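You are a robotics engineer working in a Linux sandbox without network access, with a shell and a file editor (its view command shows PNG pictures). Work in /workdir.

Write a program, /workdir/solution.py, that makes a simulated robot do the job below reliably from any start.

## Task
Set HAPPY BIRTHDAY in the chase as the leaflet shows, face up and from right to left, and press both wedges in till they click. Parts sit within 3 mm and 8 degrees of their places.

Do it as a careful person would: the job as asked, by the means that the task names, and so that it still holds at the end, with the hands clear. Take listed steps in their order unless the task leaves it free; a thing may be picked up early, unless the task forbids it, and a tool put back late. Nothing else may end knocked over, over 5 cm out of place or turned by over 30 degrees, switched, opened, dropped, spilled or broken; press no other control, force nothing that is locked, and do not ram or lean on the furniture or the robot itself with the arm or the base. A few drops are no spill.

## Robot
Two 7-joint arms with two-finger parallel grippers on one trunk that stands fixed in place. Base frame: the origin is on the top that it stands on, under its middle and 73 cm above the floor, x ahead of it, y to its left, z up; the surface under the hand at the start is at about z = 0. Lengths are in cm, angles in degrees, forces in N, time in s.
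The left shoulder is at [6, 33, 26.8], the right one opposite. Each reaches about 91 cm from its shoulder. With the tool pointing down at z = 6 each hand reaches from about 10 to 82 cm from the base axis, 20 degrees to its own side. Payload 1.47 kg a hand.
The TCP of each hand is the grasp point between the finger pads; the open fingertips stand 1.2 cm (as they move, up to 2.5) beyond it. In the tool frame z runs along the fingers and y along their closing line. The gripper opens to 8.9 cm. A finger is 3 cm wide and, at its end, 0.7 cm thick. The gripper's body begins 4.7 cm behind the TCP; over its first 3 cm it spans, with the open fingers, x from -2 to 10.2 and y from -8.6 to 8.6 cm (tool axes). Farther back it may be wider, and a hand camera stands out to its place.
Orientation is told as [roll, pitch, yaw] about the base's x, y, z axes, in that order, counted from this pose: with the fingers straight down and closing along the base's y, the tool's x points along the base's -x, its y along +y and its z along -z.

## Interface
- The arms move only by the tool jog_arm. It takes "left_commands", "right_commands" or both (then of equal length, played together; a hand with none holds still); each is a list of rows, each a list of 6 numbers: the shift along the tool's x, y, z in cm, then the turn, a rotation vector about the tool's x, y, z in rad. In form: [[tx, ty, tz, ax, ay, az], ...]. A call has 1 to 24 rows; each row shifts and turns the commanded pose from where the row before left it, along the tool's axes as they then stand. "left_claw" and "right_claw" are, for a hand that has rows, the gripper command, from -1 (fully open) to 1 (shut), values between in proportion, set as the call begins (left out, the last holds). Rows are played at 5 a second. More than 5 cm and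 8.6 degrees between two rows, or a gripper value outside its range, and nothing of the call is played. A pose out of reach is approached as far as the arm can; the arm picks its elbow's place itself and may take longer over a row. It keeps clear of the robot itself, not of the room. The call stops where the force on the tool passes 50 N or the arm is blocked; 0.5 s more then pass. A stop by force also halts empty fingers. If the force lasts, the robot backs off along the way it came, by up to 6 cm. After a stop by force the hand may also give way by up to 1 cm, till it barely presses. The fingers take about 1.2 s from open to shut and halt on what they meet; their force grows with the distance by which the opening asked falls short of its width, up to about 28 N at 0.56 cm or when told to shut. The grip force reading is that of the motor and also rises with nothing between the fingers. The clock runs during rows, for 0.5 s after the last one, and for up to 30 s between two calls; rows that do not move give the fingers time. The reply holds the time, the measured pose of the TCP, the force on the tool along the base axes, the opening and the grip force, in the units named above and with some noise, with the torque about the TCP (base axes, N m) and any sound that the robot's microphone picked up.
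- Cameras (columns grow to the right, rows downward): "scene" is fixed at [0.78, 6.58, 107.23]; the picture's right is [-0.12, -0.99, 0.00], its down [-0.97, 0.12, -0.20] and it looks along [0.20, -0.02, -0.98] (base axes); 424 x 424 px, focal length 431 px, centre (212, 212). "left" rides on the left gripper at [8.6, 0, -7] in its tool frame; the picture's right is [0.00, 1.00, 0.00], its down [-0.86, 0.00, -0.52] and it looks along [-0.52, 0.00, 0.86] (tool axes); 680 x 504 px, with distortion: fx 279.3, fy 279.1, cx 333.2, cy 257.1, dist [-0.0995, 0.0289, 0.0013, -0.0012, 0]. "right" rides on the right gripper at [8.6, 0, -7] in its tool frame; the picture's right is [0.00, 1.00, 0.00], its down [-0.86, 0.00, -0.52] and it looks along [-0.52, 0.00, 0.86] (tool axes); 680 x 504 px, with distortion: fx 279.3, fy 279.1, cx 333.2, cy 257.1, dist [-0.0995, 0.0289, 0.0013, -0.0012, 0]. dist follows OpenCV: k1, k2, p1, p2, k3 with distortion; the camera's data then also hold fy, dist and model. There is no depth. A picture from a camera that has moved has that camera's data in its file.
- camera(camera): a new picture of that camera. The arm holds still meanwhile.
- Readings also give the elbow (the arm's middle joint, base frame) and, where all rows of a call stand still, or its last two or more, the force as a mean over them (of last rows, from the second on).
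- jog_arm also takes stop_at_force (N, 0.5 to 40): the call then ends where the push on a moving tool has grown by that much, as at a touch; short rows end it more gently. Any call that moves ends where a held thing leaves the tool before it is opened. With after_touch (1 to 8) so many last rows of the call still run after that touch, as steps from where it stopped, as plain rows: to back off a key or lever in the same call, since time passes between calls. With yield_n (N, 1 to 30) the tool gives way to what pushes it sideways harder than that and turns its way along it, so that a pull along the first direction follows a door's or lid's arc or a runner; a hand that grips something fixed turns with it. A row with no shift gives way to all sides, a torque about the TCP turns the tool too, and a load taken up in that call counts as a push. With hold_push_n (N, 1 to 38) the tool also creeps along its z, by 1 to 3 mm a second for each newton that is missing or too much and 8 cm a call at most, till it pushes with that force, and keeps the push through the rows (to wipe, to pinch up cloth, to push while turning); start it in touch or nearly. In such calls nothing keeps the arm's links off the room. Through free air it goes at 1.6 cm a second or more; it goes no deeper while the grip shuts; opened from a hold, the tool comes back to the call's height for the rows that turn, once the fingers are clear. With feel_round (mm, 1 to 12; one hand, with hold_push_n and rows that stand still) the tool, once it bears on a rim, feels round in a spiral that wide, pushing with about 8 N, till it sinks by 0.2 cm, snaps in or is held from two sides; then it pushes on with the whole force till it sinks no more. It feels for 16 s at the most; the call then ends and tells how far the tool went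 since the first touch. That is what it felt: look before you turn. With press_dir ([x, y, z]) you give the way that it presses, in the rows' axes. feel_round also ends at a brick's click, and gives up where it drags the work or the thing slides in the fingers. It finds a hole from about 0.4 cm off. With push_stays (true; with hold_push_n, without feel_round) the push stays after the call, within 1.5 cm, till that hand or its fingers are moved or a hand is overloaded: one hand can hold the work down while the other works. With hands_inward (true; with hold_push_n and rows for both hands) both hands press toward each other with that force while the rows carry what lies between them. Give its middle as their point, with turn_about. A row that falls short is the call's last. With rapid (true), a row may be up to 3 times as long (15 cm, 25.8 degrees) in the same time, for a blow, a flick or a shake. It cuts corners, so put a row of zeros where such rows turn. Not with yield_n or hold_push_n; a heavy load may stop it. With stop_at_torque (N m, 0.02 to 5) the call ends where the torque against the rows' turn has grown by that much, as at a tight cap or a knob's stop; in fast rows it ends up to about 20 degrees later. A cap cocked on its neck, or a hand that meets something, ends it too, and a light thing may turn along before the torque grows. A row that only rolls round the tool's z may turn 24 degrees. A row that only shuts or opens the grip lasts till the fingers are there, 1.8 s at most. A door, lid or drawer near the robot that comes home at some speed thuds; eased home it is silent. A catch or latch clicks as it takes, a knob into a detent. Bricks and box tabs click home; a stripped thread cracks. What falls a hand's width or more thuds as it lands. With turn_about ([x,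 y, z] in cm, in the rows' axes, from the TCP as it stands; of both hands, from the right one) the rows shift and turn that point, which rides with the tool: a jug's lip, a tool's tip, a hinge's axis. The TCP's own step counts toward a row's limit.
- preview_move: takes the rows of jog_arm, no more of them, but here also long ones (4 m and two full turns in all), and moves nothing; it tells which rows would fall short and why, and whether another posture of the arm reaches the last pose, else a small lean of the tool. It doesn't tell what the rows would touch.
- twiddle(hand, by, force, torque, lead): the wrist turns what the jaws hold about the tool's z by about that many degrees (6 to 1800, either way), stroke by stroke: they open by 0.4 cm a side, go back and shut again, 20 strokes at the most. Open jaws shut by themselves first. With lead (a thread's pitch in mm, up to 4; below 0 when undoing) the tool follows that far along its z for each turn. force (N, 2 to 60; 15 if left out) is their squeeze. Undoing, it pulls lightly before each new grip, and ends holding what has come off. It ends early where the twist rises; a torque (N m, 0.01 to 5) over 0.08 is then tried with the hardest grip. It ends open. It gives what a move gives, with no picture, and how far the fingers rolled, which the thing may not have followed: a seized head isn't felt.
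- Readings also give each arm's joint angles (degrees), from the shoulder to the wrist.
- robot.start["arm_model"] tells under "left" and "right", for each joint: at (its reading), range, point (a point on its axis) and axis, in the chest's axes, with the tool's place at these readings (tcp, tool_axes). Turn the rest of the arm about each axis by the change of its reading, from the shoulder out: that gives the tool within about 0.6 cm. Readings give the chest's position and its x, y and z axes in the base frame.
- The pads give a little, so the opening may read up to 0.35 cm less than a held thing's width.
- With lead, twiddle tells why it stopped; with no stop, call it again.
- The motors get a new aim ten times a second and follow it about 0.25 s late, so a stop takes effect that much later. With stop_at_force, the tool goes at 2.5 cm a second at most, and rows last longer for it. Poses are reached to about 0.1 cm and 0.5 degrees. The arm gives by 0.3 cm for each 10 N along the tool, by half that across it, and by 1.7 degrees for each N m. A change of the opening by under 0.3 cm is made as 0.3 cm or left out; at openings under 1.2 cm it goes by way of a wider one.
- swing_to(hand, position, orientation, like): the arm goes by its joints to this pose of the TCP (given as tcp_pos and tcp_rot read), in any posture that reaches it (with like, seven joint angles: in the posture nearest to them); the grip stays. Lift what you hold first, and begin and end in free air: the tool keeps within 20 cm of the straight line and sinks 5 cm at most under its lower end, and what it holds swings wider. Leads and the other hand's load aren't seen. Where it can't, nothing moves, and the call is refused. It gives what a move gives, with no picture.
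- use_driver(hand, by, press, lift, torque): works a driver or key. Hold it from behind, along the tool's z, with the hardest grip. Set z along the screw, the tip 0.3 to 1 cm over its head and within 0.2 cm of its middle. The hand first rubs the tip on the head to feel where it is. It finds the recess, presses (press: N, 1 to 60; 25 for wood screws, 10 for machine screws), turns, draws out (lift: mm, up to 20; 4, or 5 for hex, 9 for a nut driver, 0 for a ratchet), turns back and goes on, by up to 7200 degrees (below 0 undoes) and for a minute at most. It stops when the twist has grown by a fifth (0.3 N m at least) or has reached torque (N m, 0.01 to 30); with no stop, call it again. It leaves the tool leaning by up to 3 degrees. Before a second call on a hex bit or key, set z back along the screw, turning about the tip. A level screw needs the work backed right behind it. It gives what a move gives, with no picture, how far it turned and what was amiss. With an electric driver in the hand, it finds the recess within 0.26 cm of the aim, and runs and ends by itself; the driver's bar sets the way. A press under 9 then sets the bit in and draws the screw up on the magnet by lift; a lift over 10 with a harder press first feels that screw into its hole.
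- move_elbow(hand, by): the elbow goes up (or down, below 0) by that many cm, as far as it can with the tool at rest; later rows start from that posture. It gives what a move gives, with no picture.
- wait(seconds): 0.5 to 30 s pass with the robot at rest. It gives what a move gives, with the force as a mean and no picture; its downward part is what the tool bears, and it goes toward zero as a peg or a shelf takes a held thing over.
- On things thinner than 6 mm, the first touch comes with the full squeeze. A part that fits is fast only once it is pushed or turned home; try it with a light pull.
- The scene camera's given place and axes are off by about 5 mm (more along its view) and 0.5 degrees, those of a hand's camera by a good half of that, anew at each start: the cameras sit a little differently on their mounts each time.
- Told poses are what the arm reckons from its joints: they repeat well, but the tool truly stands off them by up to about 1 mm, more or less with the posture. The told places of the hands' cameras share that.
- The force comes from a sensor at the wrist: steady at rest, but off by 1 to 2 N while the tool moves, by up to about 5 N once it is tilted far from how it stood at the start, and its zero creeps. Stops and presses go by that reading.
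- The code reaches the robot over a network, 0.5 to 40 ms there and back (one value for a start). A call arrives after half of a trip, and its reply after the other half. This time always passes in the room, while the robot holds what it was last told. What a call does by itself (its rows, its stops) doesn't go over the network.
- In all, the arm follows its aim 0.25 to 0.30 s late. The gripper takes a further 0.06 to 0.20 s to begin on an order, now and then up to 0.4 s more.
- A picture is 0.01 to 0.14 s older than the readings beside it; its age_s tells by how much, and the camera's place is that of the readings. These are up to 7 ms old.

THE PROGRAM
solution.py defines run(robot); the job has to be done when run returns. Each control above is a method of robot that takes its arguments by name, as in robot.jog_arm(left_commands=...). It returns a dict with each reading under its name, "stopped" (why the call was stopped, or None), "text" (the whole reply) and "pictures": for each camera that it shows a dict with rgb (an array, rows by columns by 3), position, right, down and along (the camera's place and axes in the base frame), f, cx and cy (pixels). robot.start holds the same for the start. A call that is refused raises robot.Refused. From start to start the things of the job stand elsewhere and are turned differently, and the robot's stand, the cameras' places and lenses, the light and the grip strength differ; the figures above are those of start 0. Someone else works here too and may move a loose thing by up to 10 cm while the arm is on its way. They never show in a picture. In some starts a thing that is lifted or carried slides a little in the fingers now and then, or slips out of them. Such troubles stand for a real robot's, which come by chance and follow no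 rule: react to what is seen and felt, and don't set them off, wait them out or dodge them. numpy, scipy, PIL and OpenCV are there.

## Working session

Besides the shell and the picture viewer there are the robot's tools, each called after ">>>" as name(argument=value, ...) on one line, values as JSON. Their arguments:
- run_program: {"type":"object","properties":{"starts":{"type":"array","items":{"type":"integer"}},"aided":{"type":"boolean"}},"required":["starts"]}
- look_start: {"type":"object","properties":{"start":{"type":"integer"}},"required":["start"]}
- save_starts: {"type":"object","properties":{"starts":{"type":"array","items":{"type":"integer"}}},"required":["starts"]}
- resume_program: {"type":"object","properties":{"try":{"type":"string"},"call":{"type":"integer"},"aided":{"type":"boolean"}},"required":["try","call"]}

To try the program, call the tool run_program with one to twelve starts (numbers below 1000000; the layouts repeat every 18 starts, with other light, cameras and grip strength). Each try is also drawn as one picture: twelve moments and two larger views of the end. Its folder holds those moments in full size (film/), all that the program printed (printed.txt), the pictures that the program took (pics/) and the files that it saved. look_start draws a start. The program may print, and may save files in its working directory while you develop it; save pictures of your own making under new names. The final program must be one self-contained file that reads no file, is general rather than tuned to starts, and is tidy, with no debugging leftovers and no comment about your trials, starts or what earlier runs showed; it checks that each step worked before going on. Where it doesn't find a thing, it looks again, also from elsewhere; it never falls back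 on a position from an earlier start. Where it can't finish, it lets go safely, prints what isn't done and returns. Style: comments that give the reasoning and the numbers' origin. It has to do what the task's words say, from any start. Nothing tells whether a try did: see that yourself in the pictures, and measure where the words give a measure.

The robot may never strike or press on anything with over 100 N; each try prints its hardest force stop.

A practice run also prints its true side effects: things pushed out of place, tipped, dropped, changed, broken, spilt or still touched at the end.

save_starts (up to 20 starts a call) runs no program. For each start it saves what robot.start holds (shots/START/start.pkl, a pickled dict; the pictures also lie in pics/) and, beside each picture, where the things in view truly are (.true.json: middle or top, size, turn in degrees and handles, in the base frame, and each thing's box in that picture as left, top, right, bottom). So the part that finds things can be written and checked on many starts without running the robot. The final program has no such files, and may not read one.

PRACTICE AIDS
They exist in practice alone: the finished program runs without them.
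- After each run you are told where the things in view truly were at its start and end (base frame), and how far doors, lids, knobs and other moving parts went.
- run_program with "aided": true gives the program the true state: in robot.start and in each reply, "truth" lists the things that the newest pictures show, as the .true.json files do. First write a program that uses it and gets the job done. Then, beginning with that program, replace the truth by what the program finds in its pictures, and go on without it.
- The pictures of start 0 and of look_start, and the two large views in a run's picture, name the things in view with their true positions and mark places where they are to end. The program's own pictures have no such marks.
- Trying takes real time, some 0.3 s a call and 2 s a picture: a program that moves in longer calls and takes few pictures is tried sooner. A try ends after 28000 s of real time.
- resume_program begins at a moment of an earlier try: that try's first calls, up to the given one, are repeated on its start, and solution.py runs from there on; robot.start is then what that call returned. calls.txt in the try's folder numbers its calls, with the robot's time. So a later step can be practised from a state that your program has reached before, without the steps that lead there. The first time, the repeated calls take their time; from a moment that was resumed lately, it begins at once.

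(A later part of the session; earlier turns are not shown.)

>>> run_program(starts=[3,4,5,6,7,8,9,10,12,14,17], aided=true)

```text
start 3: the program ran to its end; ended at 72 s after 53 calls; force stops 0; side effects: none; picture: runs/009_start3/film.png
truly, at the start (base frame, cm): type chase middle [29.5, 3.0, 1.9], turned -90.0 degrees; spacing bar middle [45.6, 23.7, 1.6], turned 76.0 degrees; star block middle [42.8, 6.3, 2.1], turned -49.0 degrees; letter h block middle [32.0, 38.3, 2.1], turned -47.0 degrees; letter a block middle [12.6, 0.1, 1.2], turned 28.0 degrees; letter p block middle [41.1, 39.0, 2.1], turned -79.0 degrees; letter p block middle [45.0, -28.9, 2.1], turned -79.0 degrees; letter y block middle [21.0, 28.9, 2.1], turned -9.0 degrees; star block middle [22.8, 36.0, 2.1], turned -152.0 degrees; letter b block middle [34.3, 32.4, 2.1], turned -85.0 degrees; letter i block middle [45.9, -16.7, 2.1], turned -180.0 degrees; letter r block middle [21.0, -1.2, 2.1], turned 94.0 degrees; letter t block middle [23.3, -12.1, 2.1], turned 55.0 degrees; letter h block middle [45.5, -21.0, 2.1], turned 109.0 degrees; letter d block middle [43.8, -33.0, 2.1], turned 172.0 degrees; letter a block middle [33.6, -32.0, 2.1], turned -54.0 degrees
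truly, at the end (base frame, cm): type chase middle [29.5, 3.0, 1.9], turned -90.0 degrees; spacing bar middle [45.6, 23.7, 1.6], turned 76.0 degrees; star block middle [42.8, 6.3, 2.1], turned -49.0 degrees; letter h block middle [32.0, 38.3, 2.1], turned -47.0 degrees; letter a block middle [12.6, 0.1, 1.2], turned 28.0 degrees; letter p block middle [41.1, 39.0, 2.1], turned -79.0 degrees; letter p block middle [45.0, -28.9, 2.1], turned -79.0 degrees; letter y block middle [21.0, 28.9, 2.1], turned -9.0 degrees; star block middle [22.8, 36.0, 2.1], turned -152.0 degrees; letter b block middle [34.3, 32.4, 2.1], turned -85.0 degrees; letter i block middle [45.9, -16.7, 2.1], turned -180.0 degrees; letter r block middle [21.0, -1.2, 2.1], turned 94.0 degrees; letter t block middle [23.3, -12.1, 2.1], turned 55.0 degrees; letter h block middle [45.5, -21.0, 2.1], turned 109.0 degrees; letter d block middle [43.8, -33.0, 2.1], turned 172.0 degrees; letter a block middle [33.6, -32.0, 2.1], turned -54.0 degrees
mat [35.4  2.8  0. ]
mat [35.8  3.2  0. ] 0.0
no view close letter d block

start 4: the program ran to its end; ended at 86 s after 68 calls; force stops 0; side effects: none; picture: runs/009_start4/film.png
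truly, at the start (base frame, cm): type chase middle [29.5, -2.0, 1.9], turned -90.0 degrees; spacing bar middle [44.3, -1.3, 1.6], turned 89.0 degrees; star block middle [40.5, -16.4, 2.1], turned 17.0 degrees; letter h block middle [47.2, 34.7, 2.1], turned -177.0 degrees; letter a block middle [18.8, -2.2, 1.6], turned -52.0 degrees; letter p block middle [42.3, 32.4, 2.1], turned -174.0 degrees; letter p block middle [48.3, -32.3, 2.1], turned 80.0 degrees; letter y block middle [10.7, 23.6, 1.2], turned 177.0 degrees; star block middle [25.0, 32.4, 2.1], turned -93.0 degrees; letter b block middle [48.4, 26.0, 2.1], turned 37.0 degrees; letter i block middle [45.5, -24.1, 2.1], turned -54.0 degrees; letter r block middle [15.7, -22.8, 1.2], turned -96.0 degrees; letter t block middle [26.6, -28.1, 2.1], turned 33.0 degrees; letter h block middle [31.4, -35.3, 2.1], turned -101.0 degrees; letter d block middle [43.7, -30.6, 2.1], turned 128.0 degrees; letter a block middle [33.5, -26.1, 2.1], turned 56.0 degrees
truly, at the end (base frame, cm): type chase middle [29.5, -2.0, 1.9], turned -90.0 degrees; spacing bar middle [44.3, -1.3, 1.6], turned 89.0 degrees; star block middle [40.5, -16.4, 2.1], turned 17.0 degrees; letter h block middle [47.2, 34.7, 2.1], turned -177.0 degrees; letter a block middle [15.0, 1.6, 1.2], turned -37.0 degrees; letter p block middle [42.3, 32.4, 2.1], turned -174.0 degrees; letter p block middle [48.3, -32.3, 2.1], turned 80.0 degrees; letter y block middle [10.7, 23.6, 1.2], turned 177.0 degrees; star block middle [25.0, 32.4, 2.1], turned -93.0 degrees; letter b block middle [48.4, 26.0, 2.1], turned 37.0 degrees; letter i block middle [45.5, -24.1, 2.1], turned -54.0 degrees; letter r block middle [15.7, -22.8, 1.2], turned -96.0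 degrees; letter t block middle [26.6, -28.1, 2.1], turned 33.0 degrees; letter h block middle [31.4, -35.3, 2.1], turned -101.0 degrees; letter d block middle [43.7, -30.6, 2.1], turned 128.0 degrees; letter a block middle [33.5, -26.1, 2.1], turned 56.0 degrees
mat [35.4 -2.4  0. ]
mat [35.4 -2.   0. ] 0.0

start 5: the program ran to its end; ended at 88 s after 70 calls; force stops 0; side effects: none; picture: runs/009_start5/film.png
truly, at the start (base frame, cm): type chase middle [29.7, -14.5, 1.9], turned -90.0 degrees; spacing bar middle [44.5, -12.8, 1.6], turned 102.0 degrees; star block middle [42.5, -33.9, 2.1], turned 115.0 degrees; letter h block middle [31.9, 23.6, 2.1], turned 155.0 degrees; letter a block middle [21.2, -1.2, 2.1], turned -136.0 degrees; letter p block middle [47.4, 19.2, 2.1], turned 116.0 degrees; letter p block middle [40.8, -47.6, 2.1], turned -44.0 degrees; letter y block middle [27.3, 24.5, 2.1], turned -123.0 degrees; star block middle [13.0, 20.8, 1.2], turned -36.0 degrees; letter b block middle [37.5, 17.8, 2.1], turned 2.0 degrees; letter i block middle [38.5, -5.1, 2.1], turned 168.0 degrees; letter r block middle [12.8, -18.9, 1.2], turned 89.0 degrees; letter t block middle [17.6, -35.5, 1.0], turned 121.0 degrees; letter h block middle [34.6, -42.9, 2.1], turned -35.0 degrees; letter d block middle [31.0, -35.0, 2.1], turned -151.0 degrees; letter a block middle [44.1, -39.8, 2.1], turned 173.0 degrees
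truly, at the end (base frame, cm): type chase middle [29.7, -14.5, 1.9], turned -90.0 degrees; spacing bar middle [44.5, -12.8, 1.6], turned 102.0 degrees; star block middle [42.5, -33.9, 2.1], turned 115.0 degrees; letter h block middle [31.9, 23.6, 2.1], turned 155.0 degrees; letter a block middle [21.2, -1.2, 2.1], turned -136.0 degrees; letter p block middle [47.4, 19.2, 2.1], turned 116.0 degrees; letter p block middle [40.8, -47.6, 2.1], turned -44.0 degrees; letter y block middle [27.3, 24.5, 2.1], turned -123.0 degrees; star block middle [13.0, 20.8, 1.2], turned -36.0 degrees; letter b block middle [37.5, 17.8, 2.1], turned 2.0 degrees; letter i block middle [38.5, -5.1, 2.1], turned 168.0 degrees; letter r block middle [12.8, -18.9, 1.2], turned 89.0 degrees; letter t block middle [17.6, -35.5, 1.0], turned 121.0 degrees; letter h block middle [34.6, -42.9, 2.1], turned -35.0 degrees; letter d block middle [31.0, -35.0, 2.1], turned -151.0 degrees; letter a block middle [44.1, -39.8, 2.1], turned 173.0 degrees
mat [ 36.2 -12.    0. ]
mat [ 35.4 -12.    0. ] 0.0
no view around letter t block

start 6: the program ran to its end; ended at 108 s after 79 calls; force stops 0; side effects: none; picture: runs/009_start6/film.png
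truly, at the start (base frame, cm): type chase middle [24.5, -17.0, 1.9], turned -90.0 degrees; spacing bar middle [42.1, 2.2, 1.6], turned -106.0 degrees; star block middle [40.9, -27.3, 2.1], turned -52.0 degrees; letter h block middle [34.1, 8.4, 2.1], turned -113.0 degrees; letter a block middle [12.5, -12.5, 1.0], turned -168.0 degrees; letter p block middle [26.7, 17.4, 2.1], turned 148.0 degrees; letter p block middle [43.6, -41.8, 2.1], turned -163.0 degrees; letter y block middle [15.9, 5.3, 2.1], turned 77.0 degrees; star block middle [8.4, 12.2, 1.2], turned -153.0 degrees; letter b block middle [43.2, 19.9, 2.1], turned 150.0 degrees; letter i block middle [43.8, -19.7, 2.1], turned -69.0 degrees; letter t block middle [3.3, -20.4, 1.2], turned -145.0 degrees; letter h block middle [38.5, -51.9, 2.1], turned -6.0 degrees; letter d block middle [31.6, -53.0, 2.1], turned -73.0 degrees; letter a block middle [33.4, -44.8, 2.1], turned 117.0 degrees; letter y block middle [10.0, -9.4, 1.2], turned 137.0 degrees
truly, at the end (base frame, cm): type chase middle [24.5, -17.0, 1.9], turned -90.0 degrees; spacing bar middle [42.1, 2.2, 1.6], turned -106.0 degrees; star block middle [40.9, -27.3, 2.1], turned -52.0 degrees; letter h block middle [34.1, 8.4, 2.1], turned -113.0 degrees; letter a block middle [12.5, -12.5, 1.0], turned -168.0 degrees; letter p block middle [26.7, 17.4, 2.1], turned 148.0 degrees; letter p block middle [43.6, -41.8, 2.1], turned -163.0 degrees; letter y block middle [15.9, 5.3, 2.1], turned 77.0 degrees; star block middle [8.4, 12.2, 1.2], turned -153.0 degrees; letter b block middle [43.2, 19.9, 2.1], turned 150.0 degrees; letter i block middle [43.8, -19.7, 2.1], turned -69.0 degrees; letter t block middle [3.3, -20.4, 1.2], turned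 -145.0 degrees; letter h block middle [38.5, -51.9, 2.1], turned -6.0 degrees; letter d block middle [31.6, -53.0, 2.1], turned -73.0 degrees; letter a block middle [33.4, -44.8, 2.1], turned 117.0 degrees; letter y block middle [10.0, -9.4, 1.2], turned 137.0 degrees
mat [ 30.2 -16.8   0. ]
mat [ 30.2 -16.8   0. ] 0.0
trouble survey the left arm finds no clear way

start 7: the program ran to its end; ended at 105 s after 80 calls; force stops 0; side effects: none; picture: runs/009_start7/film.png
truly, at the start (base frame, cm): type chase middle [29.5, -12.0, 1.9], turned -90.0 degrees; spacing bar middle [37.3, -20.3, 1.6], turned 88.0 degrees; star block middle [46.1, -18.7, 2.1], turned 100.0 degrees; letter h block middle [41.3, 13.3, 2.1], turned -67.0 degrees; letter a block middle [16.1, -7.2, 1.2], turned 107.0 degrees; letter p block middle [48.6, 11.5, 2.1], turned -95.0 degrees; letter p block middle [36.0, -42.5, 2.1], turned -73.0 degrees; letter y block middle [17.4, 19.5, 1.2], turned 20.0 degrees; star block middle [21.3, 9.6, 2.1], turned 127.0 degrees; letter b block middle [34.3, 16.3, 2.1], turned -148.0 degrees; letter i block middle [46.7, -7.5, 2.1], turned -80.0 degrees; letter r block middle [18.1, -27.5, 1.0], turned -4.0 degrees; letter t block middle [18.2, -18.7, 1.0], turned 40.0 degrees; letter h block middle [47.6, -46.3, 2.1], turned 68.0 degrees; letter d block middle [44.4, -39.4, 2.1], turned -15.0 degrees; letter a block middle [31.1, -36.4, 2.1], turned -89.0 degrees
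truly, at the end (base frame, cm): type chase middle [29.5, -12.0, 1.9], turned -90.0 degrees; spacing bar middle [37.3, -20.3, 1.6], turned 88.0 degrees; star block middle [46.1, -18.7, 2.1], turned 100.0 degrees; letter h block middle [41.3, 13.3, 2.1], turned -67.0 degrees; letter a block middle [15.8, -16.0, 1.2], turned 93.0 degrees; letter p block middle [48.6, 11.5, 2.1], turned -95.0 degrees; letter p block middle [36.0, -42.5, 2.1], turned -73.0 degrees; letter y block middle [17.4, 19.5, 1.2], turned 20.0 degrees; star block middle [21.3, 9.6, 2.1], turned 127.0 degrees; letter b block middle [34.3, 16.3, 2.1], turned -148.0 degrees; letter i block middle [46.7, -7.5, 2.1], turned -80.0 degrees; letter r block middle [18.1, -27.5, 1.0], turned -4.0 degrees; letter t block middle [18.2, -18.7, 1.0], turned 40.0 degrees; letter h block middle [47.6, -46.3, 2.1], turned 68.0 degrees; letter d block middle [44.4, -39.4, 2.1], turned -15.0 degrees; letter a block middle [31.1, -36.4, 2.1], turned -89.0 degrees
mat [ 35.8 -12.    0. ]
mat [ 35.8 -12.    0. ] 0.0
no view around letter r block

start 8: the program crashed; ended at 91 s after 70 calls; force stops 0; side effects: none; picture: runs/009_start8/film.png
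truly, at the start (base frame, cm): type chase middle [29.5, -12.0, 1.9], turned -90.0 degrees; spacing bar middle [49.2, -1.9, 1.6], turned 88.0 degrees; star block middle [44.7, -25.9, 2.1], turned 15.0 degrees; letter h block middle [46.4, 13.6, 2.1], turned -94.0 degrees; letter a block middle [17.5, -9.3, 1.2], turned 136.0 degrees; letter p block middle [45.0, 20.1, 2.1], turned -102.0 degrees; letter p block middle [34.2, -38.1, 2.1], turned -172.0 degrees; letter y block middle [18.3, 3.9, 1.0], turned 159.0 degrees; star block middle [19.2, 26.3, 1.2], turned -112.0 degrees; letter b block middle [31.8, 23.1, 2.1], turned -59.0 degrees; letter i block middle [43.3, 4.1, 2.1], turned -132.0 degrees; letter r block middle [16.1, -26.7, 1.2], turned -64.0 degrees; letter t block middle [26.7, -35.2, 2.1], turned 108.0 degrees; letter h block middle [42.6, -47.1, 2.1], turned 22.0 degrees; letter d block middle [41.1, -42.1, 2.1], turned 7.0 degrees; letter a block middle [46.1, -42.1, 2.1], turned -148.0 degrees
truly, at the end (base frame, cm): type chase middle [29.5, -12.0, 1.9], turned -90.0 degrees; spacing bar middle [47.2, -9.5, 1.6], turned 88.0 degrees; star block middle [44.7, -25.9, 2.1], turned 15.0 degrees; letter h block middle [46.4, 13.6, 2.1], turned -94.0 degrees; letter a block middle [17.5, -9.3, 1.2], turned 136.0 degrees; letter p block middle [45.0, 20.1, 2.1], turned -102.0 degrees; letter p block middle [34.2, -38.1, 2.1], turned -172.0 degrees; letter y block middle [18.3, 3.9, 1.0], turned 159.0 degrees; star block middle [19.2, 26.3, 1.2], turned -112.0 degrees; letter b block middle [31.8, 23.1, 2.1], turned -59.0 degrees; letter i block middle [43.3, 4.1, 2.1], turned -132.0 degrees; letter r block middle [16.1, -26.7, 1.2], turned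 -64.0 degrees; letter t block middle [26.7, -35.2, 2.1], turned 108.0 degrees; letter h block middle [42.6, -47.1, 2.1], turned 22.0 degrees; letter d block middle [41.1, -42.1, 2.1], turned 7.0 degrees; letter a block middle [46.1, -42.1, 2.1], turned -148.0 degrees
mat [ 35.4 -12.    0. ]
mat [ 35.4 -12.    0. ] 0.0
trouble close letter p block the right arm finds no clear way
trouble close letter d block the right arm finds no clear way
trouble close letter h block the right arm finds no clear way
Traceback (most recent call last):
  File "solution.py", line 590, in run
    for h in w.hands: h.park()
                      ~~~~~~^^
  File "solution.py", line 528, in park
    self.travel(pose, self.postures([pose])[0][0])
    ~~~~~~~~~~~^^^^^^^^^^^^^^^^^^^^^^^^^^^^^^^^^^^
  File "solution.py", line 515, in travel
    raise Trouble(f"the {self.name} arm finds no clear way")
<run_path>.Trouble: the right arm finds no clear way

start 9: the program ran to its end; ended at 83 s after 58 calls; force stops 0; side effects: none; picture: runs/009_start9/film.png
truly, at the start (base frame, cm): type chase middle [29.5, -12.0, 1.9], turned -90.0 degrees; spacing bar middle [46.7, 0.5, 1.6], turned -94.0 degrees; star block middle [36.1, -31.0, 2.1], turned 99.0 degrees; letter h block middle [47.9, 14.9, 2.1], turned -44.0 degrees; letter a block middle [19.2, -1.5, 1.6], turned -126.0 degrees; letter p block middle [41.6, 19.5, 2.1], turned -15.0 degrees; letter p block middle [48.8, -34.9, 2.1], turned 98.0 degrees; letter y block middle [13.7, 14.8, 1.2], turned 78.0 degrees; star block middle [8.8, 15.8, 1.2], turned 92.0 degrees; letter b block middle [31.8, 21.7, 2.1], turned 114.0 degrees; letter i block middle [45.6, -27.5, 2.1], turned -94.0 degrees; letter r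 block middle [27.7, -26.4, 2.1], turned -105.0 degrees; letter t block middle [28.6, -35.5, 2.1], turned -30.0 degrees; letter h block middle [32.9, -36.6, 2.1], turned -39.0 degrees; letter d block middle [41.2, -34.6, 2.1], turned -158.0 degrees; letter a block middle [44.4, -46.9, 2.1], turned -39.0 degrees
truly, at the end (base frame, cm): type chase middle [29.5, -12.0, 1.9], turned -90.0 degrees; spacing bar middle [46.7, 0.5, 1.6], turned -94.0 degrees; star block middle [36.1, -31.0, 2.1], turned 99.0 degrees; letter h block middle [47.9, 14.9, 2.1], turned -44.0 degrees; letter a block middle [19.2, -1.5, 1.6], turned -126.0 degrees; letter p block middle [41.6, 19.5, 2.1], turned -15.0 degrees; letter p block middle [48.8, -34.9, 2.1], turned 98.0 degrees; letter y block middle [13.7, 14.8, 1.2], turned 78.0 degrees; star block middle [8.8, 15.8, 1.2], turned 92.0 degrees; letter b block middle [31.8, 21.7, 2.1], turned 114.0 degrees; letter i block middle [45.6, -27.5, 2.1], turned -94.0 degrees; letter r block middle [27.7, -26.4, 2.1], turned -105.0 degrees; letter t block middle [28.6, -35.5, 2.1], turned -30.0 degrees; letter h block middle [32.9, -36.6, 2.1], turned -39.0 degrees; letter d block middle [41.2, -34.6, 2.1], turned -158.0 degrees; letter a block middle [44.4, -46.9, 2.1], turned -39.0 degrees
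mat [ 35.8 -12.    0. ]
mat [ 35.8 -12.    0. ] 0.0

start 10: the program ran to its end; ended at 93 s after 68 calls; force stops 0; side effects: none; picture: runs/009_start10/film.png
truly, at the start (base frame, cm): type chase middle [29.5, -12.0, 1.9], turned -90.0 degrees; spacing bar middle [31.0, -26.8, 1.6], turned -8.0 degrees; star block middle [48.3, -27.1, 2.1], turned 35.0 degrees; letter h block middle [30.3, 22.6, 2.1], turned 7.0 degrees; letter a block middle [21.4, -0.2, 2.1], turned 126.0 degrees; letter p block middle [47.4, 21.8, 2.1], turned 134.0 degrees; letter p block middle [45.4, -47.1, 2.1], turned -5.0 degrees; star block middle [22.3, 26.9, 1.2], turned -96.0 degrees; letter b block middle [38.2, 13.2, 2.1], turned 69.0 degrees; letter i block middle [47.7, -8.7, 2.1], turned 104.0 degrees; letter t block middle [21.4, -37.5, 2.1], turned -54.0 degrees; letter h block middle [48.3, -37.2, 2.1], turned 134.0 degrees; letter d block middle [43.2, -38.6, 2.1], turned 89.0 degrees; letter a block middle [37.6, -44.5, 2.1], turned 132.0 degrees; letter y block middle [31.5, 10.9, 2.1], turned -96.0 degrees; locking wedge middle [35.6, 3.8, 1.6], turned -174.0 degrees
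truly, at the end (base frame, cm): type chase middle [29.5, -12.0, 1.9], turned -90.0 degrees; spacing bar middle [31.0, -26.8, 1.6], turned -8.0 degrees; star block middle [48.3, -27.1, 2.1], turned 35.0 degrees; letter h block middle [30.3, 22.6, 2.1], turned 7.0 degrees; letter a block middle [21.4, -0.2, 2.1], turned 126.0 degrees; letter p block middle [47.4, 21.8, 2.1], turned 134.0 degrees; letter p block middle [45.4, -47.1, 2.1], turned -5.0 degrees; letter y block middle [10.7, 5.6, 1.2], turned -15.0 degrees; star block middle [22.3, 26.9, 1.2], turned -96.0 degrees; letter b block middle [38.2, 13.2, 2.1], turned 69.0 degrees; letter i block middle [47.7, -8.7, 2.1], turned 104.0 degrees; letter r block middle [13.7, -22.8, 1.2], turned -30.0 degrees; letter t block middle [21.4, -37.5, 2.1], turned -54.0 degrees; letter h block middle [48.3, -37.2, 2.1], turned 134.0 degrees; letter d block middle [43.2, -38.6, 2.1], turned 89.0 degrees; letter a block middle [37.6, -44.5, 2.1], turned 132.0 degrees
mat [ 35.8 -12.4   0. ]
mat [ 35.4 -11.6   0. ] 0.0

start 12: the program ran to its end; ended at 83 s after 65 calls; force stops 0; side effects: none; picture: runs/009_start12/film.png
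truly, at the start (base frame, cm): type chase middle [29.5, -12.0, 1.9], turned -90.0 degrees; spacing bar middle [47.8, -19.8, 1.6], turned -87.0 degrees; star block middle [39.2, -30.6, 2.1], turned -95.0 degrees; letter h block middle [32.0, 21.0, 2.1], turned 28.0 degrees; letter a block middle [11.8, -13.0, 1.2], turned -100.0 degrees; letter p block middle [41.8, 22.9, 2.1], turned 135.0 degrees; letter p block middle [44.0, -38.7, 2.1], turned 74.0 degrees; letter y block middle [17.7, 23.6, 1.2], turned 1.0 degrees; star block middle [19.1, 12.4, 1.2], turned -92.0 degrees; letter b block middle [47.4, 16.6, 2.1], turned 178.0 degrees; letter i block middle [38.4, -24.3, 2.1], turned -173.0 degrees; letter r block middle [28.2, -40.8, 2.1], turned -59.0 degrees; letter t block middle [15.7, -19.8, 1.2], turned 0.0 degrees; letter h block middle [31.0, -47.4, 2.1], turned -84.0 degrees; letter d block middle [39.0, -44.5, 2.1], turned -49.0 degrees; letter a block middle [47.1, -44.8, 2.1], turned -126.0 degrees
truly, at the end (base frame, cm): type chase middle [29.5, -12.0, 1.9], turned -90.0 degrees; spacing bar middle [47.8, -19.8, 1.6], turned -87.0 degrees; star block middle [39.2, -30.6, 2.1], turned -95.0 degrees; letter h block middle [32.0, 21.0, 2.1], turned 28.0 degrees; letter a block middle [11.8, -13.0, 1.2], turned -100.0 degrees; letter p block middle [41.8, 22.9, 2.1], turned 135.0 degrees; letter p block middle [44.0, -38.7, 2.1], turned 74.0 degrees; letter y block middle [17.7, 23.6, 1.2], turned 1.0 degrees; star block middle [19.1, 12.4, 1.2], turned -92.0 degrees; letter b block middle [47.4, 16.6, 2.1], turned 178.0 degrees; letter i block middle [38.4, -24.3, 2.1], turned -173.0 degrees; letter r block middle [28.2, -40.8, 2.1], turned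 -59.0 degrees; letter t block middle [15.7, -19.8, 1.2], turned 0.0 degrees; letter h block middle [31.0, -47.4, 2.1], turned -84.0 degrees; letter d block middle [39.0, -44.5, 2.1], turned -49.0 degrees; letter a block middle [47.1, -44.8, 2.1], turned -126.0 degrees
mat [ 35.4 -12.    0. ]
mat [ 35.4 -12.    0. ] 0.0

start 14: the program ran to its end; ended at 104 s after 81 calls; force stops 0; side effects: none; picture: runs/009_start14/film.png
truly, at the start (base frame, cm): type chase middle [29.5, -12.0, 1.9], turned -90.0 degrees; spacing bar middle [46.2, 7.2, 1.6], turned -96.0 degrees; star block middle [46.7, -17.5, 2.1], turned 27.0 degrees; letter h block middle [39.7, 15.5, 2.1], turned 120.0 degrees; letter a block middle [15.6, -13.5, 1.2], turned -83.0 degrees; letter p block middle [34.3, 24.4, 2.1], turned -71.0 degrees; letter p block middle [46.4, -35.1, 2.1], turned -170.0 degrees; letter y block middle [13.1, 17.6, 1.2], turned -115.0 degrees; star block middle [19.3, 24.5, 1.7], turned -135.0 degrees; letter b block middle [30.2, 13.1, 2.1], turned -135.0 degrees; letter i block middle [42.9, -22.5, 2.1], turned 149.0 degrees; letter r block middle [18.9, -33.0, 1.5], turned -107.0 degrees; letter t block middle [29.6, -29.1, 2.1], turned 104.0 degrees; letter h block middle [48.5, -39.5, 2.1], turned -153.0 degrees; letter d block middle [41.4, -44.5, 2.1], turned 74.0 degrees; letter a block middle [41.5, -39.9, 2.1], turned -166.0 degrees
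truly, at the end (base frame, cm): type chase middle [29.5, -12.0, 1.9], turned -90.0 degrees; spacing bar middle [46.2, 7.2, 1.6], turned -96.0 degrees; star block middle [46.7, -17.5, 2.1], turned 27.0 degrees; letter h block middle [39.7, 15.5, 2.1], turned 120.0 degrees; letter a block middle [15.6, -13.5, 1.2], turned -83.0 degrees; letter p block middle [25.8, 22.5, 2.1], turned -91.0 degrees; letter p block middle [46.4, -35.1, 2.1], turned -170.0 degrees; letter y block middle [13.1, 17.6, 1.2], turned -115.0 degrees; star block middle [19.3, 24.5, 1.7], turned -135.0 degrees; letter b block middle [30.2, 13.1, 2.1], turned -135.0 degrees; letter i block middle [42.9, -22.5, 2.1], turned 149.0 degrees; letter r block middle [18.9, -33.0, 1.5], turned -107.0 degrees; letter t block middle [29.6, -29.1, 2.1], turned 104.0 degrees; letter h block middle [48.5, -39.5, 2.1], turned -153.0 degrees; letter d block middle [41.4, -44.5, 2.1], turned 74.0 degrees; letter a block middle [41.5, -39.9, 2.1], turned -166.0 degrees
mat [ 35.4 -12.    0. ]
mat [ 35.4 -12.    0. ] 0.0
no view around letter r block

start 17: the program ran to its end; ended at 82 s after 67 calls; force stops 0; side effects: none; picture: runs/009_start17/film.png
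truly, at the start (base frame, cm): type chase middle [29.8, 5.8, 1.9], turned 72.0 degrees; spacing bar middle [41.0, 8.0, 1.6], turned -90.0 degrees; star block middle [45.4, -2.3, 2.1], turned 34.0 degrees; letter h block middle [48.0, 31.4, 2.1], turned 149.0 degrees; letter a block middle [5.8, 17.0, 1.2], turned -45.0 degrees; letter p block middle [40.5, 36.2, 2.1], turned 7.0 degrees; letter p block middle [47.3, -27.2, 2.1], turned -79.0 degrees; letter y block middle [18.3, 32.9, 1.3], turned 112.0 degrees; star block middle [25.5, 28.3, 2.1], turned 52.0 degrees; letter b block middle [31.4, 41.6, 2.1], turned -159.0 degrees; letter i block middle [40.0, -10.8, 2.1], turned -172.0 degrees; letter r block middle [13.7, -15.0, 1.2], turned 51.0 degrees; letter t block middle [25.0, -18.9, 2.1], turned -12.0 degrees; letter h block middle [31.3, -25.3, 2.1], turned 89.0 degrees; letter d block middle [37.8, -19.3, 2.1], turned 163.0 degrees; letter a block middle [40.1, -24.9, 2.1], turned -135.0 degrees
truly, at the end (base frame, cm): type chase middle [29.8, 5.8, 1.9], turned 72.0 degrees; spacing bar middle [41.0, 8.0, 1.6], turned -90.0 degrees; star block middle [45.4, -2.3, 2.1], turned 34.0 degrees; letter h block middle [48.0, 31.4, 2.1], turned 149.0 degrees; letter a block middle [5.8, 17.0, 1.2], turned -45.0 degrees; letter p block middle [40.5, 36.2, 2.1], turned 7.0 degrees; letter p block middle [47.3, -27.2, 2.1], turned -79.0 degrees; letter y block middle [18.3, 32.9, 1.3], turned 112.0 degrees; star block middle [25.5, 28.3, 2.1], turned 52.0 degrees; letter b block middle [31.4, 41.6, 2.1], turned -159.0 degrees; letter i block middle [40.0, -10.8, 2.1], turned -172.0 degrees; letter r block middle [13.7, -15.0, 1.2], turned 51.0 degrees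; letter t block middle [25.0, -18.9, 2.1], turned -12.0 degrees; letter h block middle [31.3, -25.3, 2.1], turned 89.0 degrees; letter d block middle [37.8, -19.3, 2.1], turned 163.0 degrees; letter a block middle [40.1, -24.9, 2.1], turned -135.0 degrees
mat [35.4  8.   0. ]
mat [35.8  8.4  0. ] 0.0
no view around letter y block
```

```bash
cd /workdir; ls -la . parts dev runs
```

```text
.:
total 68
drwxr-xr-x  9 agent agent  4096 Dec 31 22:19 .
drwxr-xr-x 22 root  root   4096 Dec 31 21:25 ..
drwxr-xr-x  2 agent agent  4096 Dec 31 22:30 dev
drwxr-xr-x  2 agent agent  4096 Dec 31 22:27 parts
drwxr-xr-x  2 agent agent  4096 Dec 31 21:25 pics
drwxr-xr-x 21 agent agent  4096 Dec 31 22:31 runs
drwxr-xr-x 20 agent agent  4096 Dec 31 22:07 shots
-rw-r--r--  1 agent agent 27111 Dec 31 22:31 solution.py
drwxr-xr-x  3 agent agent  4096 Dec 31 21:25 start0
drwxr-xr-x  2 agent agent  4096 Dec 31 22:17 tmp

dev:
total 44
drwxr-xr-x 2 agent agent 4096 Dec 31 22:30 .
drwxr-xr-x 9 agent agent 4096 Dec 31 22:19 ..
-rw-r--r-- 1 agent agent 3376 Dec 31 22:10 base.py
-rw-r--r-- 1 agent agent  207 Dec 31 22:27 build.py
-rw-r--r-- 1 agent agent 3402 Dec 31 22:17 chasefit.py
-rw-r--r-- 1 agent agent 3494 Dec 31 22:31 collect.py
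-rw-r--r-- 1 agent agent  308 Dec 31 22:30 data.py
-rw-r--r-- 1 agent agent 1526 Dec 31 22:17 geo.py
-rw-r--r-- 1 agent agent  766 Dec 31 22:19 t_ik.py
-rw-r--r-- 1 agent agent 4826 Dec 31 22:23 tmp_hand.py

parts:
total 40
drwxr-xr-x 2 agent agent 4096 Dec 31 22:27 .
drwxr-xr-x 9 agent agent 4096 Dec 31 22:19 ..
-rw-r--r-- 1 agent agent 2466 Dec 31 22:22 10_basics.py
-rw-r--r-- 1 agent agent 3063 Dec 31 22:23 20_chain.py
-rw-r--r-- 1 agent agent 3849 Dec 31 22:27 30_view.py
-rw-r--r-- 1 agent agent 4785 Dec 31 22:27 40_room.py
-rw-r--r-- 1 agent agent 9452 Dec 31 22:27 50_hand.py

runs:
total 84
drwxr-xr-x 21 agent agent 4096 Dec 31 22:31 .
drwxr-xr-x  9 agent agent 4096 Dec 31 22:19 ..
drwxr-xr-x  3 agent agent 4096 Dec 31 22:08 002_start1
drwxr-xr-x  4 agent agent 4096 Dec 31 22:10 003_start0
drwxr-xr-x  4 agent agent 4096 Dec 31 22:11 004_start0
drwxr-xr-x  4 agent agent 4096 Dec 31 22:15 005_start0
drwxr-xr-x  4 agent agent 4096 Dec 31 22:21 006_start18
drwxr-xr-x  4 agent agent 4096 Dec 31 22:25 007_start0
drwxr-xr-x  4 agent agent 4096 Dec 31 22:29 008_start13
drwxr-xr-x  4 agent agent 4096 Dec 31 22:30 008_start2
drwxr-xr-x  4 agent agent 4096 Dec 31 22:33 009_start10
drwxr-xr-x  4 agent agent 4096 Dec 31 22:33 009_start12
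drwxr-xr-x  4 agent agent 4096 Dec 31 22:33 009_start14
drwxr-xr-x  4 agent agent 4096 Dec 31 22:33 009_start17
drwxr-xr-x  4 agent agent 4096 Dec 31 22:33 009_start3
drwxr-xr-x  4 agent agent 4096 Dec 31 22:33 009_start4
drwxr-xr-x  4 agent agent 4096 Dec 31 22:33 009_start5
drwxr-xr-x  4 agent agent 4096 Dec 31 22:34 009_start6
drwxr-xr-x  4 agent agent 4096 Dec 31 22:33 009_start7
drwxr-xr-x  4 agent agent 4096 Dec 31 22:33 009_start8
drwxr-xr-x  4 agent agent 4096 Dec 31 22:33 009_start9
```

```bash
cd /workdir; cat parts/10_basics.py parts/20_chain.py parts/30_view.py
```

```text
import itertools

import cv2
import numpy as np
from scipy import ndimage
from scipy.spatial.transform import Rotation

EX, EY, EZ = np.eye(3)
DOWN = np.diag([-1.0, 1.0, -1.0])       # the tool's axes at roll = pitch = yaw = 0


def unit(v):
    v = np.asarray(v, float)
    return v / np.linalg.norm(v, axis=-1, keepdims=True)


def turn(axis, degrees):
    return Rotation.from_rotvec(np.radians(degrees) * unit(axis)).as_matrix()


def rotvec(R):
    """Rotation vector in degrees."""
    return Rotation.from_matrix(R).as_rotvec(degrees=True)


def spin(vector):
    """Matrix of a rotation vector in degrees."""
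    return Rotation.from_rotvec(vector, degrees=True).as_matrix()


def wrap(degrees):
    return (degrees + 180.0) % 360.0 - 180.0


def bearing(v):
    return np.degrees(np.arctan2(v[..., 1], v[..., 0]))


def swing(a, b):
    """Rotation vector (degrees) of the shortest turn that takes direction a to b."""
    c = np.cross(a, b)
    s = np.linalg.norm(c)
    return c * np.degrees(np.arctan2(s, a @ b)) / max(s, 1e-9)


class Pose:
    """A rigid placement: p is the origin, the columns of R are the axes."""

    def __init__(self, p=(0, 0, 0), R=np.eye(3)):
        self.p, self.R = np.array(p, float), np.array(R, float)

    def __matmul__(self, other):
        return Pose(self(other.p), self.R @ other.R)

    def __call__(self, points):
        return np.asarray(points, float) @ self.R.T + self.p

    def local(self, points):
        return (np.asarray(points, float) - self.p) @ self.R

    def inverse(self):
        return Pose(-self.p @ self.R, self.R.T)

    def shifted(self, by):
        return Pose(self.p + by, self.R)

    def nudged(self, d):
        """Shifted by d[:3] (cm) and turned by d[3:] (degrees), both in its own axes."""
        return Pose(self(d[:3]), self.R @ spin(d[3:]))

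    def offset_to(self, other):
        """The nudge that leads to the other pose."""
        return np.r_[self.local(other.p), rotvec(self.R.T @ other.R)]


def flat_pose(x, y, z, yaw):
    return Pose((x, y, z), turn(EZ, yaw))


def tool_axes(yaw, lean=0.0):
    """Fingers down, then leant about their closing line; a lean above 0 lowers the camera."""
    return turn(EZ, yaw) @ turn(EY, lean) @ DOWN


def heading_and_tilt(R):
    """Splits tool axes into a yaw and the tilt (a rotation vector in the yawed frame)."""
    tilt = swing(-EZ, R[:, 2])
    yaw = bearing(-(spin(-tilt) @ R)[:, 0])
    return yaw, turn(EZ, -yaw) @ tilt


# ---------------------------------------------------------------- the arm's joints

class Chain:
    """Forward and inverse kinematics from robot.start["arm_model"], for many poses at once."""

    def __init__(self, model, chest):
        self.at = np.array(model["at"], float)
        self.limits = np.array(model["range"], float)
        self.points = chest(model["point"])
        self.axes = unit(np.array(model["axis"]) @ chest.R.T)
        self.tool = chest @ Pose(model["tcp"], np.array(model["tool_axes"]).T)
        self.shoulder = self.points[0]

    def forward(self, q):
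        """Points on the seven axes, the axes, the TCP and the tool's axes for rows of angles."""
        n = len(q)
        R, t = np.tile(np.eye(3), (n, 1, 1)), np.zeros((n, 3))
        points, axes = np.empty((n, 7, 3)), np.empty((n, 7, 3))
        for i, (point, axis) in enumerate(zip(self.points, self.axes)):
            points[:, i], axes[:, i] = R @ point + t, R @ axis
            R = R @ spin((q[:, i] - self.at[i])[:, None] * axis)
            t = points[:, i] - R @ point
        return points, axes, R @ self.tool.p + t, R @ self.tool.R

    def inverse(self, poses, swivel=0.0, seed=None):
        """Angles that reach the poses with the third joint held at swivel (0: elbow on top).

        Also gives each solution's distance from the joints' limits in degrees, below 0 where
        the pose is out of reach.
        """
        p, R = np.array([a.p for a in poses]), np.array([a.R for a in poses])
        if seed is None:
            # An elbow-up posture that faces the wrist, which lies 25 cm behind the TCP.
            q = np.tile([0.0, 10.0, 0.0, 120.0, 0.0, 50.0, 0.0], (len(p), 1))
            q[:, 0] = bearing(p - 25 * R[:, :, 2] - self.shoulder) * self.axes[0, 2] - swivel
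            q[:, 2] = swivel
            _, axes, _, have = self.forward(q)
            q[:, 6] = (bearing(R[:, :, 1]) - bearing(have[:, :, 1])) * np.sign(axes[:, 6, 2])
        else:
            q = np.array(seed, float)
        free = [0, 1, 3, 4, 5, 6]
        for _ in range(25):
            points, axes, tcp, have = self.forward(q)
            # 20 cm for a radian weighs turns and shifts about alike.
            miss = np.c_[p - tcp, 20 * np.radians(rotvec(R @ have.transpose(0, 2, 1)))]
            J = np.concatenate([np.cross(axes, tcp[:, None] - points), 20 * axes], 2)[:, free]
            step = np.degrees(np.linalg.solve(J @ J.transpose(0, 2, 1) + np.eye(6),
                                              J @ miss[:, :, None])[:, :, 0])
            q[:, free] += step / np.maximum(1, abs(step).max(1, keepdims=True) / 20)
        q = wrap(q)
        margin = np.minimum(q - self.limits[:, 0], self.limits[:, 1] - q).min(1)
        return q, np.where(np.linalg.norm(miss, axis=1) < 0.1, margin, -90.0)

    def yaw_between(self, q0, q1):
        """How far the tool yaws while the joints go evenly from one posture to the other."""
        R = self.forward(np.linspace(q0, q1, 24))[3]
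        return wrap(np.diff([heading_and_tilt(a)[0] for a in R])).sum()


# ---------------------------------------------------------------- pictures

# The hand camera in the tool frame, from the robot's description: right, down, along.
CAMERA = Pose((8.6, 0, -7), turn(EY, -31.1) @ turn(EZ, 90))


def fingertip(gap):
    """How far the fingertips stand beyond the TCP (measured by touching the mat)."""
    return np.interp(gap, (0, 2.7, 4.4, 6.7, 8.9), (2.45, 2.53, 2.39, 1.97, 1.23))


def box_corners(low, high):
    return np.array(list(itertools.product(*zip(low, high))), float)


class View:
    """A picture of a hand camera. mount is that camera's offset from its told place."""

    def __init__(self, picture, gap, mount):
        axes = Rotation.from_matrix(np.array([picture[k] for k in ("right", "down", "along")]).T)
        self.told = Pose(picture["position"], axes.as_matrix())
        self.tool = self.told @ CAMERA.inverse()
        self.mount, self.gap = mount, gap
        self.focal = np.array([picture["f"], picture.get("fy", picture["f"])], float)
        self.centre = np.array([picture["cx"], picture["cy"]], float)
        self.dist = np.array(picture.get("dist", np.zeros(5)), float)
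        self.rgb = np.asarray(picture["rgb"], np.float32)
        self.open = self._outside_gripper()

    @property
    def camera(self):
        return self.told.nudged(self.mount)

    def project(self, points, camera=None):
        """Pixels of points in the base frame; far off the picture for those behind the lens."""
        c = (camera or self.camera).local(points)
        xy = np.clip(c[..., :2] / np.maximum(c[..., 2:], 1e-3), -3, 3)
        x, y = xy[..., 0], xy[..., 1]
        k1, k2, p1, p2, k3 = self.dist
        r2 = x * x + y * y
        radial = 1 + r2 * (k1 + r2 * (k2 + r2 * k3))
        bent = np.stack([x * radial + 2 * p1 * x * y + p2 * (r2 + 2 * x * x),
                         y * radial + 2 * p2 * x * y + p1 * (r2 + 2 * y * y)], -1)
        return self.centre + self.focal * bent

    def _outside_gripper(self):
        """1 where the picture shows the room, 0 where it shows the hand itself."""
        mask = np.ones(self.rgb.shape[:2], np.float32)
        half, tip = self.gap / 2, fingertip(self.gap)
        solids = [box_corners((-2.3, -5.2, -6.0), (2.3, 5.2, -4.55))]
        for side in (np.array([1, 1, 1]), np.array([1, -1, 1])):
            knuckle = box_corners((-1.3, half + 0.1, tip - 5.0), (1.3, half + 1.7, tip - 3.6))
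            solids += [side * box_corners((-1.62, half - 0.08, tip - 4), (1.62, half + 0.8, tip + 0.08)),
                       side * box_corners((-1.1, half, tip - 4), (1.1, half + 1.45, tip - 0.7)),
                       side * np.r_[knuckle, box_corners((-1.3, 1.6, -5), (1.3, half + 4, -4.5))]]
        for solid in solids:
            outline = cv2.convexHull(self.project(self.tool(solid)).astype(np.int32))
            cv2.fillConvexPoly(mask, outline, 0)
        return mask

    @staticmethod
    def read(image, pixels):
        """The image between its pixels, 0 outside of it."""
        flat = np.asarray(pixels, np.float32).reshape(-1, 2)
        # cv2.remap wants a map whose sides are under 32767.
        grid = np.r_[flat, np.zeros((-len(flat) % 512 + 512, 2), np.float32)].reshape(-1, 512, 2)
        values = cv2.remap(image, grid, None, cv2.INTER_LINEAR).reshape(-1, *image.shape[2:])
        return values[:len(flat)].reshape(*pixels.shape[:-1], *image.shape[2:])

    def sample(self, points):
        """The colours at which points are seen, and whether they are in the open picture."""
        pixels = self.project(points)
        return self.read(self.rgb, pixels), self.read(self.open, pixels) > 0.99


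def plane_grid(xs, ys, z=0.0):
    """Points of a level plane; the first index runs along x, the second along y."""
    return np.stack(np.broadcast_arrays(xs[:, None], ys[None, :], z), -1).astype(float)
```

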